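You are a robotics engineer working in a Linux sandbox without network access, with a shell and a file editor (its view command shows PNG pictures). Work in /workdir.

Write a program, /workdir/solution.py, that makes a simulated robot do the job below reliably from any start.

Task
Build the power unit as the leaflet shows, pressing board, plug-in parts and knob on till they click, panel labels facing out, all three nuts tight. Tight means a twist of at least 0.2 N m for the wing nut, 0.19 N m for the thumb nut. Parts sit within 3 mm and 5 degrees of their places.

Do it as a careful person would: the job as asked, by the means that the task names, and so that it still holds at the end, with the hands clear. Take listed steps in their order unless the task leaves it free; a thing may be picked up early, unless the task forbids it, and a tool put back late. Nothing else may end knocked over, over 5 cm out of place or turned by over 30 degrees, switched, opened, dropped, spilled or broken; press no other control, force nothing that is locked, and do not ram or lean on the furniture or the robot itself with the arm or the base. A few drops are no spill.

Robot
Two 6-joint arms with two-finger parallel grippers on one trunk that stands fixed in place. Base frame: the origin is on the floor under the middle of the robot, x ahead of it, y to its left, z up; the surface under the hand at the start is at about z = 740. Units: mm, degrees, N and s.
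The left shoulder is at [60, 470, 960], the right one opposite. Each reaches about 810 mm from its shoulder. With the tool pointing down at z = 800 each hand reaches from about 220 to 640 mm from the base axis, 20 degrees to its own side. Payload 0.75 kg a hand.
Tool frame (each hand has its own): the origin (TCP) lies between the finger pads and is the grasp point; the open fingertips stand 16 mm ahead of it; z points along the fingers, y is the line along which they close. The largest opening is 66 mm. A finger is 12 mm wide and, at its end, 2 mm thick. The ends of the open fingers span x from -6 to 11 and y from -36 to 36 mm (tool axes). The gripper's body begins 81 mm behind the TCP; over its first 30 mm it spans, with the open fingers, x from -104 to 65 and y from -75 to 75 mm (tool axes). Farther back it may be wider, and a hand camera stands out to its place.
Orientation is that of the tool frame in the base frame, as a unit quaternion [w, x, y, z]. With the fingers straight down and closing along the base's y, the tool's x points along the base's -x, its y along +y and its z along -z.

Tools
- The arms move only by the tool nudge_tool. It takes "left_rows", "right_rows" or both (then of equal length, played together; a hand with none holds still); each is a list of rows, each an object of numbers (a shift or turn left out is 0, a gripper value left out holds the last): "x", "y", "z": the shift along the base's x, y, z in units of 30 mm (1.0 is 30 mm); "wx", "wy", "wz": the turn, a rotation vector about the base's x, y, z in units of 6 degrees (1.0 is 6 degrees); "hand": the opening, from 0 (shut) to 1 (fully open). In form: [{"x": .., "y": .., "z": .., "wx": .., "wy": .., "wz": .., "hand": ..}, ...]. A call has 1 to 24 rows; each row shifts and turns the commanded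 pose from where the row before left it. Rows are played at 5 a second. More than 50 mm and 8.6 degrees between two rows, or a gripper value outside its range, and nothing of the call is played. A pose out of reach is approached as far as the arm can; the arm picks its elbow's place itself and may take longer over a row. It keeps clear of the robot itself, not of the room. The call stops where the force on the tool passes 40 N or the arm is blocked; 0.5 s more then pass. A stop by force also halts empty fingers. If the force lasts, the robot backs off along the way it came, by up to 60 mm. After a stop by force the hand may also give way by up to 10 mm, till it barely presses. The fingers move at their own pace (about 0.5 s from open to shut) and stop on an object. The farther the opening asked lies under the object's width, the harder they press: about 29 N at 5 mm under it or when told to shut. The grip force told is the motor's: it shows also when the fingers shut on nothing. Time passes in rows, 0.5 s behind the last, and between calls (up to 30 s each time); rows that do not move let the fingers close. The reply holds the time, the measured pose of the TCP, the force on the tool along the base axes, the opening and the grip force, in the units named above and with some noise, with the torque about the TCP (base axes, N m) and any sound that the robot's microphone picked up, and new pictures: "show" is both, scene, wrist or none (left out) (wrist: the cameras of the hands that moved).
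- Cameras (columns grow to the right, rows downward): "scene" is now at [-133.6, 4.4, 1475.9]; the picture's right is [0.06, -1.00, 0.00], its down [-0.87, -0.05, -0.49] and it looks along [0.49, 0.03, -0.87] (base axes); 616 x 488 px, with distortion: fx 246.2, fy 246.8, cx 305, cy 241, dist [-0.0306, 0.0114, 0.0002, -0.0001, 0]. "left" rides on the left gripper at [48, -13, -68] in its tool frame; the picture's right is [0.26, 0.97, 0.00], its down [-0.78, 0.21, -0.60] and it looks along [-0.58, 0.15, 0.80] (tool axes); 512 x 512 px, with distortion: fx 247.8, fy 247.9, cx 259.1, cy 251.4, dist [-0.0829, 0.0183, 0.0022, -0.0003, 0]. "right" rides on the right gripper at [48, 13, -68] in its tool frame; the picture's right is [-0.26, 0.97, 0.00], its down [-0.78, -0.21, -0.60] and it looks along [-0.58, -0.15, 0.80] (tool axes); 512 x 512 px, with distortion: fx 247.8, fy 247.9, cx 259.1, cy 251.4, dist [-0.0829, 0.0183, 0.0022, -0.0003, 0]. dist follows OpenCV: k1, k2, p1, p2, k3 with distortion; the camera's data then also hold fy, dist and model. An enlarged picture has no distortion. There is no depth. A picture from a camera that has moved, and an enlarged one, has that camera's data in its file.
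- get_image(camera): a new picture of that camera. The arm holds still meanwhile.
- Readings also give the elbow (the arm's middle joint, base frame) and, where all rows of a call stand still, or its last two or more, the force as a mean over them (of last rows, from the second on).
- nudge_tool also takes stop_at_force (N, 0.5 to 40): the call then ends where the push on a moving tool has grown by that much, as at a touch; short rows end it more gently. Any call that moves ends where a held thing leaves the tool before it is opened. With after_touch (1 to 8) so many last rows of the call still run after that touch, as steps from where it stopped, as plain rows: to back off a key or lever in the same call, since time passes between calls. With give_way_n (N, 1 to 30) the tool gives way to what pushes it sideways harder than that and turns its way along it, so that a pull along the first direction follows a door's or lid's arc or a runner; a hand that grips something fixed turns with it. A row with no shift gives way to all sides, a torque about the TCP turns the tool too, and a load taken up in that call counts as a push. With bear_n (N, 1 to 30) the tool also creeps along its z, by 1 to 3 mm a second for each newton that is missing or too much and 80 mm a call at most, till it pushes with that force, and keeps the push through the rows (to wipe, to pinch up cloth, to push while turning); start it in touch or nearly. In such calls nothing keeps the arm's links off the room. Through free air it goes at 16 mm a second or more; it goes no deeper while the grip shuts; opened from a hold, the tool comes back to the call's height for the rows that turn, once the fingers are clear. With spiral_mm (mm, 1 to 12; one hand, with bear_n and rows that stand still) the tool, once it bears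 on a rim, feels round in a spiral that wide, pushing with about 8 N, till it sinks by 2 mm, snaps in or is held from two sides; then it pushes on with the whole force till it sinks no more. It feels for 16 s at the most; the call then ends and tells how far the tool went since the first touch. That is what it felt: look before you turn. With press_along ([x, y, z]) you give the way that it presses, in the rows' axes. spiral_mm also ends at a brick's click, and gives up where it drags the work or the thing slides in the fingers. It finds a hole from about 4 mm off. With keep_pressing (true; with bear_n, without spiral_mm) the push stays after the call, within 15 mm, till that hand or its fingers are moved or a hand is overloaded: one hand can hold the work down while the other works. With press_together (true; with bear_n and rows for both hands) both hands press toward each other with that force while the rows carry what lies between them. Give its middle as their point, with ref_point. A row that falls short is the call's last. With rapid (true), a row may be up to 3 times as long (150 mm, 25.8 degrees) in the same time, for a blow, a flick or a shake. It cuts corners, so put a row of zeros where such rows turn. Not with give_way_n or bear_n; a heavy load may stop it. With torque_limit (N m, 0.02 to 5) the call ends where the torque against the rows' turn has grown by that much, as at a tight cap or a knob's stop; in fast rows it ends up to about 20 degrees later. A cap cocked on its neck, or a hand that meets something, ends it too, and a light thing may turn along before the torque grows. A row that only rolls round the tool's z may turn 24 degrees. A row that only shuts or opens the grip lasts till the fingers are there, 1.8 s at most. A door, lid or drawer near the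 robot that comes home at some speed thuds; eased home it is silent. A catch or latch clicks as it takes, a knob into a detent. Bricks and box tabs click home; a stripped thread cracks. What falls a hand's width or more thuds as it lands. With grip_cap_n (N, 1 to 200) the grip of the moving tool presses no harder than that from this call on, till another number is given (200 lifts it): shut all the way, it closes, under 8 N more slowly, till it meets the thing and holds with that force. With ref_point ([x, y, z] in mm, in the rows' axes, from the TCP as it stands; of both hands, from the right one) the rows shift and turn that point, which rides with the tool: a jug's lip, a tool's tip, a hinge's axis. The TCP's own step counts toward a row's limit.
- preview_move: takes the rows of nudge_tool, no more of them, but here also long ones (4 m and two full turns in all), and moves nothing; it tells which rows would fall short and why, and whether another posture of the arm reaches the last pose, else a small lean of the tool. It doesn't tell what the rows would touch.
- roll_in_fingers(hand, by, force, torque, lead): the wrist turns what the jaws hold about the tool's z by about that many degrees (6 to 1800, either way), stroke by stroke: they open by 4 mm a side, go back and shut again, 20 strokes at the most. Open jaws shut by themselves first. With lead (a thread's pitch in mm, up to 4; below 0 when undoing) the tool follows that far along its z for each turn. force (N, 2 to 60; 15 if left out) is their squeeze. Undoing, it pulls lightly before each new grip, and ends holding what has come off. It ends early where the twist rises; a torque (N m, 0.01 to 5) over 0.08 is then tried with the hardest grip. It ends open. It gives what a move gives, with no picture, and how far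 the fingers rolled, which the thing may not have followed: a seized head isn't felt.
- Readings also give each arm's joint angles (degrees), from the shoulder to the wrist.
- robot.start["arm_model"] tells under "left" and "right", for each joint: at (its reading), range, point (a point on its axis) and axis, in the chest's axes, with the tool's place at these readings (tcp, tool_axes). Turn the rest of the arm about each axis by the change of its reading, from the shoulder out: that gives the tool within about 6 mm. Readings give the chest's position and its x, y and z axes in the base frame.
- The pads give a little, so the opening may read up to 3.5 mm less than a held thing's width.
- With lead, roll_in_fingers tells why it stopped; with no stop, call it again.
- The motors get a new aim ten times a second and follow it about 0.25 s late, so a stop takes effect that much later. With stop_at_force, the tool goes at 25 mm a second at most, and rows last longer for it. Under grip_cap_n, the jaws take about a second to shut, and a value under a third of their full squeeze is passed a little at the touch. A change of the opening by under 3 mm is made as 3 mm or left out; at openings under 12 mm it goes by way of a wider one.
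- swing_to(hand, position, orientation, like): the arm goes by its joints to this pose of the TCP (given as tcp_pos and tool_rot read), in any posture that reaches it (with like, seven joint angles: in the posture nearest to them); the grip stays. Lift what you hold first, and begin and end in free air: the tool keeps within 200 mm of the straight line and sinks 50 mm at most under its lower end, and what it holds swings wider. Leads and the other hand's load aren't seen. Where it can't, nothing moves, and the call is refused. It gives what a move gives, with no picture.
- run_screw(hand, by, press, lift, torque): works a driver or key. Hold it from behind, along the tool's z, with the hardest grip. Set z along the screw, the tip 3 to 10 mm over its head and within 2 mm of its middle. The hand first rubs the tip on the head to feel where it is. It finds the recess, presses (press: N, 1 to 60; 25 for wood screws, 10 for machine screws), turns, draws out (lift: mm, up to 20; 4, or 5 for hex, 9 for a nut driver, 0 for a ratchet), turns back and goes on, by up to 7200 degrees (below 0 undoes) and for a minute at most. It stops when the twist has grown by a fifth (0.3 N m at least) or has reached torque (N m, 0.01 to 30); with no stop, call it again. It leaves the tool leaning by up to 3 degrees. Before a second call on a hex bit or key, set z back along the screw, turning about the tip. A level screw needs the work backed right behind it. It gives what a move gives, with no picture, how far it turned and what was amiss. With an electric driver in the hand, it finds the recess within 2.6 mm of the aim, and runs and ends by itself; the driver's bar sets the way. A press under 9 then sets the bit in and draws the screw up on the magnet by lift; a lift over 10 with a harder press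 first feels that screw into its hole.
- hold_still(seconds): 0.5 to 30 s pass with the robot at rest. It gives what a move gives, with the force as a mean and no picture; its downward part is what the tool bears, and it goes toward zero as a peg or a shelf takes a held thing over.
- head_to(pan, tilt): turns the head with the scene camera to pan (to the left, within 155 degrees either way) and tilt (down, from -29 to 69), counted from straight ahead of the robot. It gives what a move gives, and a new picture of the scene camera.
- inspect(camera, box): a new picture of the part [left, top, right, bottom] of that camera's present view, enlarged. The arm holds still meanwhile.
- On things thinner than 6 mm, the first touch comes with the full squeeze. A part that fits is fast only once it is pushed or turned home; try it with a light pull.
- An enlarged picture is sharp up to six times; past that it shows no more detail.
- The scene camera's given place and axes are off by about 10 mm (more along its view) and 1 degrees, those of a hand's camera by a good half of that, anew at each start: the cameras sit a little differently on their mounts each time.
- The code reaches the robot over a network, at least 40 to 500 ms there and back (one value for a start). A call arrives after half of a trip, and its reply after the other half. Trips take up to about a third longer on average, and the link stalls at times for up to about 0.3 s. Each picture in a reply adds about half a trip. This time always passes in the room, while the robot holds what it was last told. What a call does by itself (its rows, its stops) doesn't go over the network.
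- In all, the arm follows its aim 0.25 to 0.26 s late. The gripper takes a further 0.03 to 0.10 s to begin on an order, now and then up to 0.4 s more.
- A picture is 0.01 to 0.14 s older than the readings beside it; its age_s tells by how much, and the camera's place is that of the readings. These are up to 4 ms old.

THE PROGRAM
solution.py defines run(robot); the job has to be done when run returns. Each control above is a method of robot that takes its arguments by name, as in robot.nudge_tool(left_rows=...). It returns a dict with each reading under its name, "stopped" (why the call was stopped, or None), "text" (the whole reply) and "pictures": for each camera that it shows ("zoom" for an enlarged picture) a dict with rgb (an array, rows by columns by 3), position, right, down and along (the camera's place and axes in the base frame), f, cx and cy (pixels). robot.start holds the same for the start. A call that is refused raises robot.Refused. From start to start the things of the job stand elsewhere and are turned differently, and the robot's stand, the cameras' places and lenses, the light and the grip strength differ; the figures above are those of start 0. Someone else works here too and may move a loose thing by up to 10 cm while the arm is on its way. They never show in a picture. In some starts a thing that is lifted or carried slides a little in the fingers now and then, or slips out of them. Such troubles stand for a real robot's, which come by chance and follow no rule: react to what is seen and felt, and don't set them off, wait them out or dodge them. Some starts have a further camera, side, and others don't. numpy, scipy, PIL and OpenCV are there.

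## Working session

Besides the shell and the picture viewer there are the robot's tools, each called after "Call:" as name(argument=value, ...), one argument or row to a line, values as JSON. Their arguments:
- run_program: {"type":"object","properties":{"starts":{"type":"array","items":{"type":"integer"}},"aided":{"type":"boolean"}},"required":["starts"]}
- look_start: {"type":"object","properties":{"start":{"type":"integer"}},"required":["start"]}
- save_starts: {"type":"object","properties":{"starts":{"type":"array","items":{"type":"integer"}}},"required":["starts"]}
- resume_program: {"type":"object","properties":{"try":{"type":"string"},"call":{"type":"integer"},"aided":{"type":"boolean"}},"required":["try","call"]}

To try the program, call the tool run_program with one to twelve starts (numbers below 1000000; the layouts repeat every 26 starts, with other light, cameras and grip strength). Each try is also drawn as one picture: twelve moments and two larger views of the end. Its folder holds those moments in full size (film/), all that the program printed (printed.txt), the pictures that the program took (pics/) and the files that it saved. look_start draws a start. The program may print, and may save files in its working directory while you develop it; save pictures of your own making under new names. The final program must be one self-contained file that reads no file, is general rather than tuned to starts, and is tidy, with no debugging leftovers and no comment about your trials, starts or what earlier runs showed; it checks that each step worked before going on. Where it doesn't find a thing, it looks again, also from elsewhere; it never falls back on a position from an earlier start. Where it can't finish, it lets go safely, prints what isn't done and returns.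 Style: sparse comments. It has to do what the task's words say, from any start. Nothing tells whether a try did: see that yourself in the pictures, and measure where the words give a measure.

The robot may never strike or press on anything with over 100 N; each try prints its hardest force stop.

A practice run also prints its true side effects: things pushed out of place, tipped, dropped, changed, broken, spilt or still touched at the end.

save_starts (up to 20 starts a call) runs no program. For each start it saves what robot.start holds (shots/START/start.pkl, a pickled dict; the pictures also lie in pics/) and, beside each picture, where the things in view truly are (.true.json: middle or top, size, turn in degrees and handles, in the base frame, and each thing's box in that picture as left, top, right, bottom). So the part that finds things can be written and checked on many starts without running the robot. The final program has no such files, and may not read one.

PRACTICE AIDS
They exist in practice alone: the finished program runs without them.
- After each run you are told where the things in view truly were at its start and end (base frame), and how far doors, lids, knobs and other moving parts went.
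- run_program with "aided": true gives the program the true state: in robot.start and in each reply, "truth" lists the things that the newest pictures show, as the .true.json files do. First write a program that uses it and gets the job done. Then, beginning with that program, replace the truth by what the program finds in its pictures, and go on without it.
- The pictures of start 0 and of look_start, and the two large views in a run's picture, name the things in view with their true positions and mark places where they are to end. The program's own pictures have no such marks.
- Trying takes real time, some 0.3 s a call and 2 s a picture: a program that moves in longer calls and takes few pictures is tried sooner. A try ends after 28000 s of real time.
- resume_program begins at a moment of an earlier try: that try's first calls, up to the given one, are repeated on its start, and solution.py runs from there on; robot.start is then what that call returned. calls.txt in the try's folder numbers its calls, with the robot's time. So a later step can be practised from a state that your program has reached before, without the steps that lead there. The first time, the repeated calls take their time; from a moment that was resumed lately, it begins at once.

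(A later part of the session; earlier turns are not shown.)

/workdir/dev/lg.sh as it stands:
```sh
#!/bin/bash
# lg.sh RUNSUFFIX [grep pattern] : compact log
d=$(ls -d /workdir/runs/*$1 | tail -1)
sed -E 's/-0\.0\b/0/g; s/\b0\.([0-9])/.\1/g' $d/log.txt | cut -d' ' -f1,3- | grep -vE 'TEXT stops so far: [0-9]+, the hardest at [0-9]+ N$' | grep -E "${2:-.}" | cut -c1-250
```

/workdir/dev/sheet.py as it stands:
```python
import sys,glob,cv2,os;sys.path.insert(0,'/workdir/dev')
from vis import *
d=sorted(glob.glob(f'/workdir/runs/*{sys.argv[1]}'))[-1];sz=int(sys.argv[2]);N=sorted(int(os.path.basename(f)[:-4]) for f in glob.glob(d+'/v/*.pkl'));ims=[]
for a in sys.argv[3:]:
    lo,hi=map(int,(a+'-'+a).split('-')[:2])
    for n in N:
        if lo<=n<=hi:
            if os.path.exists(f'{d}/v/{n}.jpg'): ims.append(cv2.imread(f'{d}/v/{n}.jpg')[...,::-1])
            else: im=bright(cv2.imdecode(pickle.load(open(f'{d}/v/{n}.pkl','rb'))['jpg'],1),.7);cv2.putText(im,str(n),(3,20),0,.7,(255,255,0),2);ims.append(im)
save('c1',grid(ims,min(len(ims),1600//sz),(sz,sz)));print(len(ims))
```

Call:
run_program(
  starts=[1,3,5,9,11,13,14,20,119,121,122,123],
  aided=true,
)

```text
start 1: the program ran to its end; ended at 3116 s after 2022 calls; force stops 0; side effects: none; picture: runs/042_start1/film.png
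truly, at the start (base frame, mm): unit chassis middle [435.0, 113.0, 781.0], turned -93.0 degrees; white transformer seat middle [272.0, 227.0, 747.0], turned 21.0 degrees; ring transformer middle [590.0, 285.0, 755.0], turned 113.0 degrees; clamp disc middle [261.0, -9.0, 744.0], turned 97.0 degrees; case fan middle [512.0, -414.0, 765.0], turned -19.0 degrees; white front panel middle [490.0, 405.0, 775.0], turned -90.0 degrees; black rear panel middle [530.0, 405.0, 775.0], turned -90.0 degrees; unit lid middle [333.0, 426.0, 753.0], turned -91.0 degrees; main board middle [528.0, -149.0, 752.0], turned 31.0 degrees; blue capacitor middle [590.0, 140.0, 752.0], turned 117.0 degrees; blue capacitor middle [257.0, 132.0, 752.0], turned 141.0 degrees; yellow choke middle [239.0, -233.0, 751.0], turned -81.0 degrees; red relay middle [336.0, -290.0, 751.0], turned -131.0 degrees; black heat sink middle [271.0, -359.0, 756.0], turned -137.0 degrees; white fuse middle [276.0, -125.0, 755.0], turned -90.0 degrees; white fuse middle [312.0, -125.0, 755.0], turned -90.0 degrees
truly, at the end (base frame, mm): unit chassis middle [412.0, 96.0, 781.0], turned -102.0 degrees; white front panel middle [353.0, 110.0, 777.0], turned -102.0 degrees; unit lid middle [426.0, 92.0, 821.0], turned -102.0 degrees; thumb nut middle [400.0, -30.0, 817.0], turned 85.0 degrees; thumb nut middle [453.0, 216.0, 817.0], turned 151.0 degrees; orange knob middle [364.0, 34.0, 822.0], turned 65.0 degrees; green terminal plug middle [316.0, 45.0, 758.0], turned -102.0 degrees

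start 3: the program ran to its end; ended at 2757 s after 2029 calls; force stops 1, the hardest at 40 N; side effects: none; picture: runs/042_start3/film.png
truly, at the start (base frame, mm): unit chassis middle [448.0, 90.0, 781.0], turned -91.0 degrees; white transformer seat middle [299.0, 203.0, 747.0], turned -74.0 degrees; ring transformer middle [263.0, 105.0, 755.0], turned 6.0 degrees; clamp disc middle [288.0, 17.0, 744.0], turned 101.0 degrees; case fan middle [634.0, -119.0, 765.0], turned 110.0 degrees; white front panel middle [490.0, 405.0, 775.0], turned -90.0 degrees; black rear panel middle [530.0, 405.0, 775.0], turned -90.0 degrees; unit lid middle [346.0, 428.0, 753.0], turned 74.0 degrees; main board middle [515.0, -145.0, 752.0], turned -90.0 degrees; blue capacitor middle [412.0, -129.0, 752.0], turned 130.0 degrees; blue capacitor middle [653.0, -293.0, 752.0], turned -66.0 degrees; yellow choke middle [358.0, -324.0, 751.0], turned -69.0 degrees; red relay middle [498.0, -388.0, 751.0], turned -78.0 degrees; black heat sink middle [502.0, -320.0, 756.0], turned -93.0 degrees; white fuse middle [276.0, -125.0, 755.0], turned -90.0 degrees; white fuse middle [312.0, -125.0, 755.0], turned -90.0 degrees
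truly, at the end (base frame, mm): unit chassis middle [402.0, 114.0, 781.0], turned -114.0 degrees; ring transformer middle [479.0, 167.0, 764.0], turned -60.0 degrees; case fan middle [412.0, 198.0, 771.0], turned -114.0 degrees; white front panel middle [347.0, 140.0, 777.0], turned -114.0 degrees; unit lid middle [414.0, 108.0, 821.0], turned -114.0 degrees; main board middle [398.0, 72.0, 764.0], turned -114.0 degrees; black heat sink middle [421.0, 25.0, 770.0], turned -114.0 degrees; thumb nut middle [363.0, -6.0, 817.0], turned 80.0 degrees; thumb nut middle [467.0, 223.0, 817.0], turned 26.0 degrees; orange knob middle [342.0, 64.0, 822.0], turned -42.0 degrees; green terminal plug middle [297.0, 85.0, 758.0], turned -114.0 degrees

start 5: the program ran to its end; ended at 3245 s after 2169 calls; force stops 1, the hardest at 40 N; side effects: none; picture: runs/042_start5/film.png
truly, at the start (base frame, mm): unit chassis middle [592.0, 146.0, 781.0], turned 99.0 degrees; white transformer seat middle [365.0, 280.0, 747.0], turned -98.0 degrees; ring transformer middle [417.0, 108.0, 755.0], turned -58.0 degrees; clamp disc middle [508.0, -133.0, 744.0], turned 85.0 degrees; case fan middle [383.0, -162.0, 765.0], turned -42.0 degrees; white front panel middle [590.0, 455.0, 775.0], turned -90.0 degrees; black rear panel middle [630.0, 455.0, 775.0], turned -90.0 degrees; unit lid middle [440.0, 475.0, 753.0], turned 88.0 degrees; main board middle [631.0, -112.0, 752.0], turned -83.0 degrees; blue capacitor middle [390.0, -280.0, 752.0], turned 151.0 degrees; yellow choke middle [473.0, -41.0, 751.0], turned -140.0 degrees; red relay middle [362.0, 28.0, 751.0], turned -75.0 degrees; black heat sink middle [691.0, -235.0, 756.0], turned -164.0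 degrees; white fuse middle [376.0, -75.0, 755.0], turned -90.0 degrees; white fuse middle [412.0, -75.0, 755.0], turned -90.0 degrees; wing nut middle [453.0, -195.0, 747.0], turned -12.0 degrees
truly, at the end (base frame, mm): unit chassis middle [473.0, 209.0, 781.0], turned 86.0 degrees; unit lid middle [460.0, 209.0, 821.0], turned 86.0 degrees; thumb nut middle [468.0, 336.0, 817.0], turned 139.0 degrees; orange knob middle [513.0, 275.0, 822.0], turned 87.0 degrees

start 9: the program ran to its end; ended at 2534 s after 1916 calls; force stops 0; side effects: none; picture: runs/042_start9/film.png
truly, at the start (base frame, mm): unit chassis middle [496.0, 50.0, 781.0], turned -90.0 degrees; white transformer seat middle [318.0, 218.0, 747.0], turned 15.0 degrees; ring transformer middle [335.0, 76.0, 755.0], turned -90.0 degrees; clamp disc middle [354.0, 1.0, 744.0], turned -142.0 degrees; case fan middle [591.0, -356.0, 765.0], turned 67.0 degrees; white front panel middle [540.0, 355.0, 775.0], turned -90.0 degrees; black rear panel middle [580.0, 355.0, 775.0], turned -90.0 degrees; unit lid middle [377.0, 469.0, 753.0], turned 99.0 degrees; main board middle [587.0, -203.0, 752.0], turned -92.0 degrees; blue capacitor middle [501.0, -333.0, 752.0], turned 150.0 degrees; blue capacitor middle [463.0, -403.0, 752.0], turned -163.0 degrees; yellow choke middle [655.0, -58.0, 751.0], turned -50.0 degrees; red relay middle [291.0, -238.0, 751.0], turned -99.0 degrees; black heat sink middle [750.0, -315.0, 756.0], turned 137.0 degrees; white fuse middle [326.0, -175.0, 755.0], turned -90.0 degrees; white fuse middle [362.0, -175.0, 755.0], turned -90.0 degrees
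truly, at the end (base frame, mm): unit chassis middle [373.0, 78.0, 781.0], turned -76.0 degrees; white front panel middle [314.0, 63.0, 777.0], turned -76.0 degrees; unit lid middle [387.0, 81.0, 821.0], turned -76.0 degrees; thumb nut middle [357.0, 204.0, 817.0], turned 65.0 degrees; thumb nut middle [417.0, -41.0, 817.0], turned -79.0 degrees; orange knob middle [357.0, 2.0, 822.0], turned -167.0 degrees; green terminal plug middle [308.0, -10.0, 758.0], turned -76.0 degrees; leaflet middle [804.0, 68.0, 873.0], turned -86.0 degrees

start 11: the program ran to its end; ended at 2137 s after 1738 calls; force stops 0; side effects: none; picture: runs/042_start11/film.png
truly, at the start (base frame, mm): unit chassis middle [531.0, 207.0, 781.0], turned -89.0 degrees; white transformer seat middle [318.0, 391.0, 747.0], turned -90.0 degrees; ring transformer middle [373.0, 263.0, 755.0], turned -85.0 degrees; clamp disc middle [366.0, 154.0, 744.0], turned -71.0 degrees; case fan middle [574.0, -235.0, 765.0], turned -1.0 degrees; white front panel middle [540.0, 555.0, 775.0], turned -90.0 degrees; black rear panel middle [580.0, 555.0, 775.0], turned -90.0 degrees; unit lid middle [356.0, 594.0, 753.0], turned -90.0 degrees; main board middle [434.0, -177.0, 752.0], turned -177.0 degrees; blue capacitor middle [300.0, -140.0, 752.0], turned 77.0 degrees; blue capacitor middle [643.0, -226.0, 752.0], turned -90.0 degrees; yellow choke middle [426.0, 10.0, 751.0], turned 152.0 degrees; red relay middle [310.0, -64.0, 751.0], turned 73.0 degrees; black heat sink middle [612.0, -122.0, 756.0], turned -93.0 degrees; white fuse middle [326.0, 25.0, 755.0], turned -90.0 degrees; white fuse middle [362.0, 25.0, 755.0], turned -90.0 degrees
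truly, at the end (base frame, mm): unit chassis middle [507.0, 275.0, 781.0], turned -104.0 degrees; white transformer seat middle [572.0, 341.0, 753.0], turned -140.0 degrees; ring transformer middle [571.0, 341.0, 764.0], turned -146.0 degrees; clamp disc middle [573.0, 340.0, 783.0], turned -92.0 degrees; case fan middle [502.0, 359.0, 771.0], turned -104.0 degrees; white front panel middle [447.0, 290.0, 777.0], turned -104.0 degrees; black rear panel middle [593.0, 254.0, 777.0], turned -104.0 degrees; unit lid middle [520.0, 271.0, 821.0], turned -104.0 degrees; main board middle [510.0, 233.0, 764.0], turned -105.0 degrees; blue capacitor middle [525.0, 281.0, 776.0], turned -105.0 degrees; blue capacitor middle [562.0, 271.0, 776.0], turned -105.0 degrees; yellow choke middle [486.0, 289.0, 765.0], turned -105.0 degrees; red relay middle [471.0, 250.0, 770.0], turned -106.0 degrees; black heat sink middle [540.0, 190.0, 770.0], turned 75.0 degrees; white fuse middle [461.0, 202.0, 766.0], turned -105.0 degrees; white fuse middle [491.0, 194.0, 766.0], turned -105.0 degrees

start 13: the program ran to its end; ended at 3227 s after 2209 calls; force stops 1, the hardest at 40 N; side effects: none; picture: runs/042_start13/film.png
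truly, at the start (base frame, mm): unit chassis middle [562.0, 141.0, 781.0], turned -96.0 degrees; white transformer seat middle [369.0, 273.0, 747.0], turned -96.0 degrees; ring transformer middle [381.0, 171.0, 755.0], turned -111.0 degrees; clamp disc middle [395.0, 65.0, 744.0], turned -84.0 degrees; case fan middle [451.0, -237.0, 765.0], turned 143.0 degrees; white front panel middle [590.0, 455.0, 775.0], turned -90.0 degrees; black rear panel middle [630.0, 455.0, 775.0], turned -90.0 degrees; unit lid middle [446.0, 472.0, 753.0], turned -77.0 degrees; main board middle [640.0, -93.0, 752.0], turned -92.0 degrees; blue capacitor middle [524.0, -197.0, 752.0], turned 62.0 degrees; blue capacitor middle [484.0, -330.0, 752.0], turned 10.0 degrees; yellow choke middle [382.0, -178.0, 751.0], turned 122.0 degrees; red relay middle [357.0, -299.0, 751.0], turned 42.0 degrees; black heat sink middle [679.0, -244.0, 756.0], turned -149.0 degrees; white fuse middle [376.0, -75.0, 755.0], turned -90.0 degrees; white fuse middle [412.0, -75.0, 755.0], turned -90.0 degrees
truly, at the end (base frame, mm): unit chassis middle [399.0, 151.0, 781.0], turned -114.0 degrees; white front panel middle [344.0, 176.0, 777.0], turned -114.0 degrees; unit lid middle [411.0, 144.0, 821.0], turned -114.0 degrees; thumb nut middle [463.0, 260.0, 817.0], turned 10.0 degrees; thumb nut middle [361.0, 30.0, 817.0], turned 46.0 degrees; orange knob middle [339.0, 100.0, 822.0], turned 51.0 degrees; green terminal plug middle [294.0, 121.0, 758.0], turned -114.0 degrees

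start 14: the program ran to its end; ended at 492 s after 275 calls; force stops 0; side effects: none; picture: runs/042_start14/film.png
truly, at the start (base frame, mm): unit chassis middle [460.0, 299.0, 781.0], turned -74.0 degrees; white transformer seat middle [275.0, 427.0, 747.0], turned -82.0 degrees; ring transformer middle [262.0, 334.0, 755.0], turned -83.0 degrees; clamp disc middle [290.0, 252.0, 744.0], turned -93.0 degrees; case fan middle [336.0, -176.0, 765.0], turned -152.0 degrees; white front panel middle [490.0, 605.0, 775.0], turned -90.0 degrees; black rear panel middle [530.0, 605.0, 775.0], turned -90.0 degrees; unit lid middle [342.0, 685.0, 753.0], turned -82.0 degrees; main board middle [571.0, 29.0, 752.0], turned -99.0 degrees; blue capacitor middle [333.0, -81.0, 752.0], turned -27.0 degrees; blue capacitor middle [395.0, -157.0, 752.0], turned 63.0 degrees; yellow choke middle [416.0, 50.0, 751.0], turned 131.0 degrees; red relay middle [443.0, -243.0, 751.0], turned 133.0 degrees; black heat sink middle [229.0, 85.0, 756.0], turned -75.0 degrees; white fuse middle [276.0, 75.0, 755.0], turned -90.0 degrees; white fuse middle [312.0, 75.0, 755.0], turned -90.0 degrees
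truly, at the end (base frame, mm): unit chassis middle [460.0, 299.0, 781.0], turned -74.0 degrees; white transformer seat middle [486.0, 388.0, 753.0], turned -96.0 degrees; ring transformer middle [486.0, 388.0, 764.0], turned -91.0 degrees; clamp disc middle [486.0, 389.0, 783.0], turned -90.0 degrees; case fan middle [336.0, -176.0, 765.0], turned -152.0 degrees; white front panel middle [490.0, 605.0, 775.0], turned -90.0 degrees; black rear panel middle [530.0, 605.0, 775.0], turned -90.0 degrees; unit lid middle [342.0, 685.0, 753.0], turned -82.0 degrees; main board middle [485.0, 264.0, 764.0], turned -74.0 degrees; blue capacitor middle [333.0, -81.0, 752.0], turned -27.0 degrees; blue capacitor middle [395.0, -157.0, 752.0], turned 63.0 degrees; yellow choke middle [416.0, 50.0, 751.0], turned 131.0 degrees; red relay middle [443.0, -243.0, 751.0], turned 133.0 degrees; black heat sink middle [229.0, 85.0, 756.0], turned -75.0 degrees; white fuse middle [276.0, 75.0, 755.0], turned -90.0 degrees; white fuse middle [312.0, 75.0, 755.0], turned -90.0 degrees

start 20: the program ran to its end; ended at 3031 s after 2040 calls; force stops 0; side effects: none; picture: runs/042_start20/film.png
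truly, at the start (base frame, mm): unit chassis middle [502.0, 48.0, 781.0], turned -75.0 degrees; white transformer seat middle [314.0, 243.0, 747.0], turned 58.0 degrees; ring transformer middle [305.0, 50.0, 755.0], turned -101.0 degrees; clamp disc middle [245.0, -65.0, 744.0], turned 123.0 degrees; case fan middle [300.0, -333.0, 765.0], turned -174.0 degrees; white front panel middle [490.0, 355.0, 775.0], turned -90.0 degrees; black rear panel middle [530.0, 355.0, 775.0], turned -90.0 degrees; unit lid middle [345.0, 461.0, 753.0], turned 85.0 degrees; main board middle [562.0, -198.0, 752.0], turned -88.0 degrees; blue capacitor middle [424.0, -246.0, 752.0], turned -2.0 degrees; blue capacitor middle [396.0, -315.0, 752.0], turned 135.0 degrees; yellow choke middle [580.0, -433.0, 751.0], turned 78.0 degrees; red relay middle [694.0, -323.0, 751.0], turned 175.0 degrees; black heat sink middle [366.0, -159.0, 756.0], turned 98.0 degrees; white fuse middle [276.0, -175.0, 755.0], turned -90.0 degrees; white fuse middle [312.0, -175.0, 755.0], turned -90.0 degrees
truly, at the end (base frame, mm): unit chassis middle [377.0, 81.0, 781.0], turned 3.0 degrees; unit lid middle [375.0, 95.0, 821.0], turned 3.0 degrees; thumb nut middle [250.0, 88.0, 817.0], turned 33.0 degrees; thumb nut middle [502.0, 102.0, 817.0], turned 57.0 degrees; orange knob middle [448.0, 52.0, 822.0], turned 125.0 degrees; green terminal plug middle [451.0, 1.0, 758.0], turned 4.0 degrees

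start 119: the program ran to its end; ended at 2304 s after 1274 calls; force stops 0; side effects: none; picture: runs/042_start119/film.png
truly, at the start (base frame, mm): unit chassis middle [486.0, 202.0, 781.0], turned -81.0 degrees; white transformer seat middle [269.0, 342.0, 747.0], turned -75.0 degrees; ring transformer middle [282.0, 230.0, 755.0], turned -98.0 degrees; clamp disc middle [253.0, 147.0, 744.0], turned 144.0 degrees; case fan middle [457.0, -166.0, 765.0], turned 76.0 degrees; white front panel middle [490.0, 505.0, 775.0], turned -90.0 degrees; black rear panel middle [530.0, 505.0, 775.0], turned -90.0 degrees; unit lid middle [358.0, 537.0, 753.0], turned 95.0 degrees; main board middle [598.0, -86.0, 752.0], turned 57.0 degrees; blue capacitor middle [389.0, -144.0, 752.0], turned 129.0 degrees; blue capacitor middle [287.0, -208.0, 752.0], turned 7.0 degrees; yellow choke middle [318.0, -344.0, 751.0], turned -73.0 degrees; red relay middle [349.0, -205.0, 751.0], turned 13.0 degrees; black heat sink middle [356.0, -275.0, 756.0], turned 96.0 degrees; white fuse middle [276.0, -25.0, 755.0], turned -90.0 degrees; white fuse middle [312.0, -25.0, 755.0], turned -90.0 degrees
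truly, at the end (base frame, mm): unit chassis middle [485.0, 201.0, 781.0], turned -82.0 degrees; ring transformer middle [521.0, 286.0, 764.0], turned -133.0 degrees; clamp disc middle [522.0, 287.0, 783.0], turned 136.0 degrees; case fan middle [448.0, 276.0, 771.0], turned -81.0 degrees; white front panel middle [490.0, 505.0, 775.0], turned -90.0 degrees; black rear panel middle [530.0, 505.0, 775.0], turned -90.0 degrees; unit lid middle [358.0, 537.0, 753.0], turned 95.0 degrees; main board middle [505.0, 164.0, 764.0], turned -81.0 degrees; blue capacitor middle [499.0, 213.0, 776.0], turned -81.0 degrees; blue capacitor middle [537.0, 219.0, 776.0], turned -82.0 degrees; yellow choke middle [460.0, 205.0, 765.0], turned -82.0 degrees; red relay middle [462.0, 163.0, 770.0], turned -82.0 degrees; black heat sink middle [549.0, 136.0, 770.0], turned 98.0 degrees; white fuse middle [472.0, 115.0, 766.0], turned -81.0 degrees; white fuse middle [503.0, 120.0, 766.0], turned -81.0 degrees; wing nut middle [395.0, 41.0, 747.0], turned -125.0 degrees

start 121: the program ran to its end; ended at 2225 s after 1321 calls; force stops 0; side effects: none; picture: runs/042_start121/film.png
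truly, at the start (base frame, mm): unit chassis middle [483.0, 121.0, 781.0], turned -91.0 degrees; white transformer seat middle [319.0, 250.0, 747.0], turned -90.0 degrees; ring transformer middle [446.0, -119.0, 755.0], turned 24.0 degrees; clamp disc middle [297.0, 13.0, 744.0], turned 174.0 degrees; case fan middle [498.0, -370.0, 765.0], turned -140.0 degrees; white front panel middle [540.0, 405.0, 775.0], turned -90.0 degrees; black rear panel middle [580.0, 405.0, 775.0], turned -90.0 degrees; unit lid middle [413.0, 511.0, 753.0], turned -89.0 degrees; main board middle [582.0, -124.0, 752.0], turned -106.0 degrees; blue capacitor middle [641.0, 27.0, 752.0], turned -98.0 degrees; blue capacitor middle [370.0, -435.0, 752.0], turned -67.0 degrees; yellow choke middle [410.0, -316.0, 751.0], turned -124.0 degrees; red relay middle [284.0, -180.0, 751.0], turned 84.0 degrees; black heat sink middle [361.0, -241.0, 756.0], turned -152.0 degrees; white fuse middle [326.0, -125.0, 755.0], turned -90.0 degrees; white fuse middle [362.0, -125.0, 755.0], turned -90.0 degrees
truly, at the end (base frame, mm): unit chassis middle [396.0, 195.0, 781.0], turned -82.0 degrees; ring transformer middle [433.0, 280.0, 764.0], turned -105.0 degrees; clamp disc middle [433.0, 281.0, 783.0], turned 97.0 degrees; case fan middle [360.0, 271.0, 771.0], turned -82.0 degrees; white front panel middle [540.0, 405.0, 775.0], turned -90.0 degrees; black rear panel middle [580.0, 405.0, 775.0], turned -90.0 degrees; unit lid middle [413.0, 511.0, 753.0], turned -89.0 degrees; main board middle [415.0, 158.0, 764.0], turned -82.0 degrees; blue capacitor middle [410.0, 207.0, 776.0], turned -82.0 degrees; blue capacitor middle [448.0, 213.0, 776.0], turned -82.0 degrees; yellow choke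 middle [371.0, 200.0, 765.0], turned -82.0 degrees; red relay middle [373.0, 157.0, 770.0], turned -81.0 degrees; black heat sink middle [460.0, 130.0, 770.0], turned 98.0 degrees; white fuse middle [382.0, 110.0, 766.0], turned 98.0 degrees; white fuse middle [414.0, 114.0, 766.0], turned -82.0 degrees; wing nut middle [515.0, -294.0, 747.0], turned -142.0 degrees

start 122: the program ran to its end; ended at 1982 s after 1212 calls; force stops 0; side effects: none; picture: runs/042_start122/film.png
truly, at the start (base frame, mm): unit chassis middle [485.0, 267.0, 781.0], turned -83.0 degrees; white transformer seat middle [249.0, 358.0, 747.0], turned 154.0 degrees; ring transformer middle [286.0, 263.0, 755.0], turned -88.0 degrees; clamp disc middle [205.0, -28.0, 744.0], turned 129.0 degrees; case fan middle [617.0, -126.0, 765.0], turned 140.0 degrees; white front panel middle [490.0, 555.0, 775.0], turned -90.0 degrees; black rear panel middle [530.0, 555.0, 775.0], turned -90.0 degrees; unit lid middle [332.0, 626.0, 753.0], turned 112.0 degrees; main board middle [491.0, 15.0, 752.0], turned -84.0 degrees; blue capacitor middle [303.0, 119.0, 752.0], turned -13.0 degrees; blue capacitor middle [371.0, 19.0, 752.0], turned -64.0 degrees; yellow choke middle [543.0, -244.0, 751.0], turned -172.0 degrees; red relay middle [304.0, -66.0, 751.0], turned -142.0 degrees; black heat sink middle [600.0, 26.0, 756.0], turned -86.0 degrees; white fuse middle [276.0, 25.0, 755.0], turned -90.0 degrees; white fuse middle [312.0, 25.0, 755.0], turned -90.0 degrees
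truly, at the end (base frame, mm): unit chassis middle [485.0, 267.0, 781.0], turned -83.0 degrees; ring transformer middle [522.0, 351.0, 764.0], turned -121.0 degrees; clamp disc middle [523.0, 352.0, 783.0], turned -106.0 degrees; case fan middle [449.0, 343.0, 771.0], turned -83.0 degrees; white front panel middle [490.0, 555.0, 775.0], turned -90.0 degrees; black rear panel middle [530.0, 555.0, 775.0], turned -90.0 degrees; unit lid middle [332.0, 626.0, 753.0], turned 112.0 degrees; main board middle [503.0, 229.0, 764.0], turned -83.0 degrees; blue capacitor middle [499.0, 279.0, 776.0], turned -83.0 degrees; blue capacitor middle [537.0, 283.0, 776.0], turned -84.0 degrees; yellow choke middle [460.0, 272.0, 765.0], turned -84.0 degrees; red relay middle [461.0, 230.0, 770.0], turned -83.0 degrees; black heat sink middle [547.0, 200.0, 770.0], turned -83.0 degrees; white fuse middle [276.0, 25.0, 755.0], turned -90.0 degrees; white fuse middle [389.0, -47.0, 747.0], turned -162.0 degrees; wing nut middle [401.0, -236.0, 747.0], turned -171.0 degrees

start 123: the program ran to its end; ended at 2158 s after 1215 calls; force stops 1, the hardest at 46 N; side effects: none; picture: runs/042_start123/film.png
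truly, at the start (base frame, mm): unit chassis middle [446.0, 150.0, 781.0], turned -90.0 degrees; white transformer seat middle [300.0, 163.0, 747.0], turned -92.0 degrees; ring transformer middle [584.0, 228.0, 755.0], turned 2.0 degrees; clamp disc middle [296.0, 84.0, 744.0], turned 11.0 degrees; case fan middle [609.0, -296.0, 765.0], turned -134.0 degrees; white front panel middle [490.0, 455.0, 775.0], turned -90.0 degrees; black rear panel middle [530.0, 455.0, 775.0], turned -90.0 degrees; unit lid middle [352.0, 493.0, 753.0], turned 78.0 degrees; main board middle [526.0, -79.0, 752.0], turned -86.0 degrees; blue capacitor middle [417.0, -150.0, 752.0], turned 167.0 degrees; blue capacitor middle [367.0, -354.0, 752.0], turned -12.0 degrees; yellow choke middle [352.0, -287.0, 751.0], turned -164.0 degrees; red relay middle [460.0, -234.0, 751.0], turned -144.0 degrees; black heat sink middle [258.0, -211.0, 756.0], turned 125.0 degrees; white fuse middle [276.0, -75.0, 755.0], turned -90.0 degrees; white fuse middle [312.0, -75.0, 755.0], turned -90.0 degrees
truly, at the end (base frame, mm): unit chassis middle [446.0, 150.0, 781.0], turned -90.0 degrees; ring transformer middle [495.0, 229.0, 764.0], turned -12.0 degrees; clamp disc middle [495.0, 230.0, 783.0], turned 8.0 degrees; case fan middle [420.0, 230.0, 771.0], turned -90.0 degrees; white front panel middle [490.0, 455.0, 775.0], turned -90.0 degrees; black rear panel middle [530.0, 455.0, 775.0], turned -90.0 degrees; unit lid middle [352.0, 493.0, 753.0], turned 78.0 degrees; main board middle [460.0, 110.0, 764.0], turned -89.0 degrees; blue capacitor middle [461.0, 160.0, 776.0], turned -89.0 degrees; blue capacitor middle [499.0, 160.0, 776.0], turned -89.0 degrees; yellow choke middle [421.0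, 157.0, 765.0], turned -89.0 degrees; red relay middle [418.0, 115.0, 770.0], turned -90.0 degrees; black heat sink middle [500.0, 76.0, 770.0], turned 91.0 degrees; white fuse middle [295.0, -65.0, 751.0], turned -93.0 degrees; white fuse middle [453.0, 67.0, 766.0], turned -89.0 degrees; wing nut middle [542.0, -233.0, 747.0], turned -117.0 degrees
```

```bash
cd /workdir; for s in 1 3 5 9 11 13 14 20; do echo "=== $s"; dev/lg.sh 042_start$s 'TROUBLE|Error|ALL DONE|== pull|search|examine|freeing' | cut -c1-170 | head -20; done
```

```text
=== 1
592 !!! TROUBLE the right arm fell short (stopped in row 1 (right hand): the held thing left the tool; the commanded pose is now the measured one)
601 search choke [(.71, 239, -232, 750), (.31, 177, -116, 754), (.24, 193, -181, 747), (.23, 182, -316, 750), (.22, 186, -132, 750)]
611 examine choke .61 [238.6 -231.3 748.6] [-.1 0 10.0]
1728 == pull right [-43.3 -25.0 .0] []
1752 !!! TROUBLE the thumb nut is not where it was
1759 search thumb nut [(.77, 680, -235, 747)]
1768 examine thumb nut .76 [680.0 -234.8 746.5] [.0 -.1 10.0]
2022 ALL DONE
=== 3
712 == pull right [-86.9 23.3 .0] []
988 !!! TROUBLE the fuse does not sit right
1002 !!! TROUBLE the left arm fell short (stopped in row 3 (left hand): the force on the tool passed its limit at 40 N (the readings are from after the stop); the command
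1028 !!! TROUBLE the unit is not where it was
1048 search chassis [(.75, 402, 114, 781)]
1113 !!! TROUBLE the fingers do not get down round the terminal block
2029 ALL DONE
=== 5
166 !!! TROUBLE the fingers do not get down round the board
311 == pull left [-115.9 31.1 .0] []
853 !!! TROUBLE the heat sink is not where it was
860 search heat sink [(.7, 745, -255, 757)]
868 examine heat sink .79 [744.7 -255.0 756.6] [0 .1 10.0]
1139 == pull left [-96.6 25.9 .0] ['terminal block']
1540 == pull left [-20.0 34.6 .0] []
2169 ALL DONE
=== 9
208 == pull left [-164.2 44.0 .0] []
1219 !!! TROUBLE a poor grip on the lid
1223 !!! TROUBLE the lid is not where it was
1231 search lid [(.97, 369, 556, 753)]
1324 !!! TROUBLE the thumb nut does not sit right
1557 == pull left [-86.6 -50.0 .0] []
1829 !!! TROUBLE the right arm fell short (stopped in row 1 (right hand): the held thing left the tool; the commanded pose is now the measured one)
1903 !!! TROUBLE the right arm fell short (stopped in row 4 (right hand): the held thing left the tool; the commanded pose is now the measured one)
1909 !!! TROUBLE the thumb nut is not seen on its thread
1912 !!! TROUBLE the thumb nut is not seen on its thread
1915 !!! TROUBLE the thumb nut is not seen on its thread
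=== 11
1028 == pull left [-45.0 77.9 .0] []
1738 ALL DONE
=== 13
250 == pull left [-125.6 33.6 .0] []
685 !!! TROUBLE the right arm fell short (stopped in row 8 (right hand): the held thing left the tool; the commanded pose is now the measured one)
694 search capacitor [(.67, 363, -158, 753), (.17, 292, -111, 761), (.15, 294, -273, 762), (.13, 295, -230, 762)]
705 examine capacitor .71 [362.3 -158.4 752.5] [.0 -10.0 -.3]
869 == pull left [-135.2 -36.2 .0] []
1077 !!! TROUBLE the unit is not where it was
1100 search chassis [(.71, 424, 128, 782)]
1491 !!! TROUBLE the right arm fell short (stopped in row 2 (right hand): the force on the tool passed its limit at 40 N (the readings are from after the stop); the comma
1838 == pull left [-15.0 26.0 .0] []
2194 !!! TROUBLE the left arm fell short (stopped in row 4 (left hand): the held thing left the tool; the commanded pose is now the measured one)
2199 !!! TROUBLE the thumb nut is not seen on its thread
2202 !!! TROUBLE the thumb nut is not seen on its thread
2205 !!! TROUBLE the thumb nut is not seen on its thread
2208 !!! TROUBLE the thumb nut is not seen on its thread
=== 14
213 !!! TROUBLE the wing nut is not where it was
222 search wing nut [(.66, 207, -131, 748), (.65, 204, 18, 744), (.53, 197, -84, 747)]
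232 examine wing nut .40 [208.2 -130.0 743.4] [.1 -2.2 -9.7]
242 examine wing nut .43 [206.0 18.9 742.8] [.0 -8.2 -5.7]
251 search wing nut [(.55, 206, -141, 741), (.53, 201, -190, 749), (.52, 205, -161, 745), (.5, 203, -234, 746)]
261 examine wing nut .45 [204.8 -141.0 740.1] [-2.8 -6.0 -7.5]
271 examine wing nut .48 [202.9 -184.1 743.1] [.0 .3 -10.0]
271 freeing 33 0 inf
271 !!! TROUBLE the wing nut or its place is out of reach
272 freeing 33 0 inf
272 !!! TROUBLE the wing nut or its place is out of reach
273 freeing 33 0 inf
273 !!! TROUBLE the wing nut or its place is out of reach
274 freeing 33 0 inf
274 !!! TROUBLE the wing nut or its place is out of reach
=== 20
58 !!! TROUBLE the seat is not where it was
67 search seat [(.96, 371, 232, 748), (.24, 190, 265, 749), (.21, 190, 240, 749)]
76 examine seat .87 [370.6 232.0 747.0] [.0 0 10.0]
128 !!! TROUBLE the right arm fell short (stopped in row 4 (right hand): the held thing left the tool; the commanded pose is now the measured one)
137 search board [(.7, 560, -186, 752), (.71, 560, -186, 752)]
696 == pull left [-155.9 -90.0 .0] []
790 == pull left [-38.8 144.9 .0] []
1324 !!! TROUBLE the left arm fell short (stopped in row 1 (left hand): the held thing left the tool; the commanded pose is now the measured one)
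1333 search lid [(.16, 542, 166, 755), (.1, 473, 173, 753), (.58, 426, 138, 816), (.14, 218, 59, 823), (.19, 534, 160, 749), (.16, 475, 165, 762), (.59, 427, 141, 813), (
1335 !!! TROUBLE the lid is not where it was
1344 search lid [(.39, 491, 182, 758), (.07, 475, 179, 752), (.16, 461, 215, 754), (.27, 448, 108, 783), (.41, 411, 95, 822), (.79, 495, 184, 752), (.13, 474, 180, 749), 
1347 !!! TROUBLE the lid is not where it was
1357 search lid [(.12, 477, 261, 752), (.08, 523, 191, 755), (.65, 494, 199, 759), (.36, 417, 141, 824), (.12, 481, 257, 745), (.12, 520, 187, 764), (.11, 493, 199, 755),
1359 !!! TROUBLE the lid is not where it was
1368 search lid [(.17, 490, 253, 751), (.08, 514, 181, 755), (.1, 475, 194, 761), (.33, 413, 128, 821), (.17, 490, 252, 749), (.15, 508, 180, 762), (.13, 476, 192, 763), 
1377 search lid [(.13, 472, 185, 754), (.11, 505, 153, 755), (.06, 540, 215, 753), (.13, 502, 168, 762), (.19, 452, 155, 765), (.33, 455, 145, 784), (.38, 401, 95, 823), 
1432 search lid [(.56, 368, -756, 750), (.47, 586, -752, 751), (.12, 162, 95, 752), (.18, 193, 99, 758), (.32, 434, 157, 766), (.13, 195, 95, 767), (.33, 442, 151, 782), 
2040 ALL DONE
```

```bash
cd /workdir && dev/lg.sh 042_start9 | awk '$1>=1822 && $1<=1834 || $1>=1893' | grep -v TEXT | cut -c1-110 | head -50; echo; dev/lg.sh 042_start13 | awk '$1>=2180' | grep -v TEXT| cut -c1-110 | head -24; python3 dev/sheet.py 042_start9 400 1780-1916
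```

```text
1823 readings [27.0 29.0] .05
1824 readings [27.0 29.0 21.0] .05
1825 readings [27.0 29.0 21.0 22.0] .05
1825 twist .20 23.80
1826 twist .03 23.40
1827 twist -.03 21.40
1828 twist .10 15.20
1829 !!! TROUBLE the right arm fell short (stopped in row 1 (right hand): the held thing left the tool; the co
1834 sight thumb nut .65 .82 556 [-5.8 -4.5 .2 .1 -.1 2.6]
1834 nut [129.3 -6.7 70.6]
1893 readings [31.0 25.0] .05
1894 readings [31.0 25.0 26.0] .05
1895 readings [31.0 25.0 26.0 24.0] .05
1895 twist .22 23.80
1896 twist .08 23.40
1898 readings [24.0 22.0] .05
1899 readings [24.0 22.0 18.0] .05
1900 readings [24.0 22.0 18.0 21.0] .05
1900 twist .16 21.40
1901 twist .12 20.70
1902 twist .02 18.70
1903 !!! TROUBLE the right arm fell short (stopped in row 4 (right hand): the held thing left the tool; the co
1909 sight thumb nut .18 .51 461 [1.3 6.5 12.4 89.3 14.8 5.0]
1909 !!! TROUBLE the thumb nut is not seen on its thread
1912 sight thumb nut .22 .39 444 [-3.3 5.6 12.6 89.5 14.8 5.0]
1912 !!! TROUBLE the thumb nut is not seen on its thread
1915 sight thumb nut .12 .35 359 [.1 -9.4 12.6 20.2 -122.6 -124.0]
1915 !!! TROUBLE the thumb nut is not seen on its thread
1916 Traceback (most recent call last):
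 File "solution.py", line 11, in run
   J.sites=STEPS[i:];dump(H,i);J.build(STEPS[i])
                               ~~~~~~~^^^^^^^^^^
 File "/workdir/src/n_job.py", line 130, in build
   self.persist(self.tighten, site, thing)
   ~~~~~~~~~~~~^^^^^^^^^^^^^^^^^^^^^^^^^^^
 File "/workdir/src/n_job.py", line 21, in persist
   raise Trouble(last)
<run_path>.Trouble: thumb nut is not seen on its thread

2180 twist .14 23.70
2181 twist -.01 23.30
2182 twist .10 23.30
2184 readings [22.0 17.0] .05
2184 twist .15 23.10
2186 readings [30.0 27.0] .05
2187 readings [30.0 27.0 27.0] .05
2188 readings [30.0 27.0 27.0 25.0] .05
2188 twist .22 22.90
2190 readings [33.0 29.0] .05
2191 readings [33.0 29.0 26.0] .05
2192 readings [33.0 29.0 26.0 23.0] .05
2192 twist .23 22.90
2193 twist -.05 21.80
2194 !!! TROUBLE the left arm fell short (stopped in row 4 (left hand): the held thing left the tool; the comm
2199 sight thumb nut .12 .42 466 [-7.4 3.2 12.6 20.1 88.2 -18.0]
2199 !!! TROUBLE the thumb nut is not seen on its thread
2202 sight thumb nut .13 .42 474 [-6.9 3.2 12.6 20.1 88.2 -18.0]
2202 !!! TROUBLE the thumb nut is not seen on its thread
2205 sight thumb nut .12 .43 466 [-7.4 3.4 12.6 20.1 88.2 -18.0]
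2205 !!! TROUBLE the thumb nut is not seen on its thread
2208 sight thumb nut .13 .42 474 [-7.0 3.1 12.6 20.2 88.2 -18.1]
2208 !!! TROUBLE the thumb nut is not seen on its thread
2209 Traceback (most recent call last):
5
```

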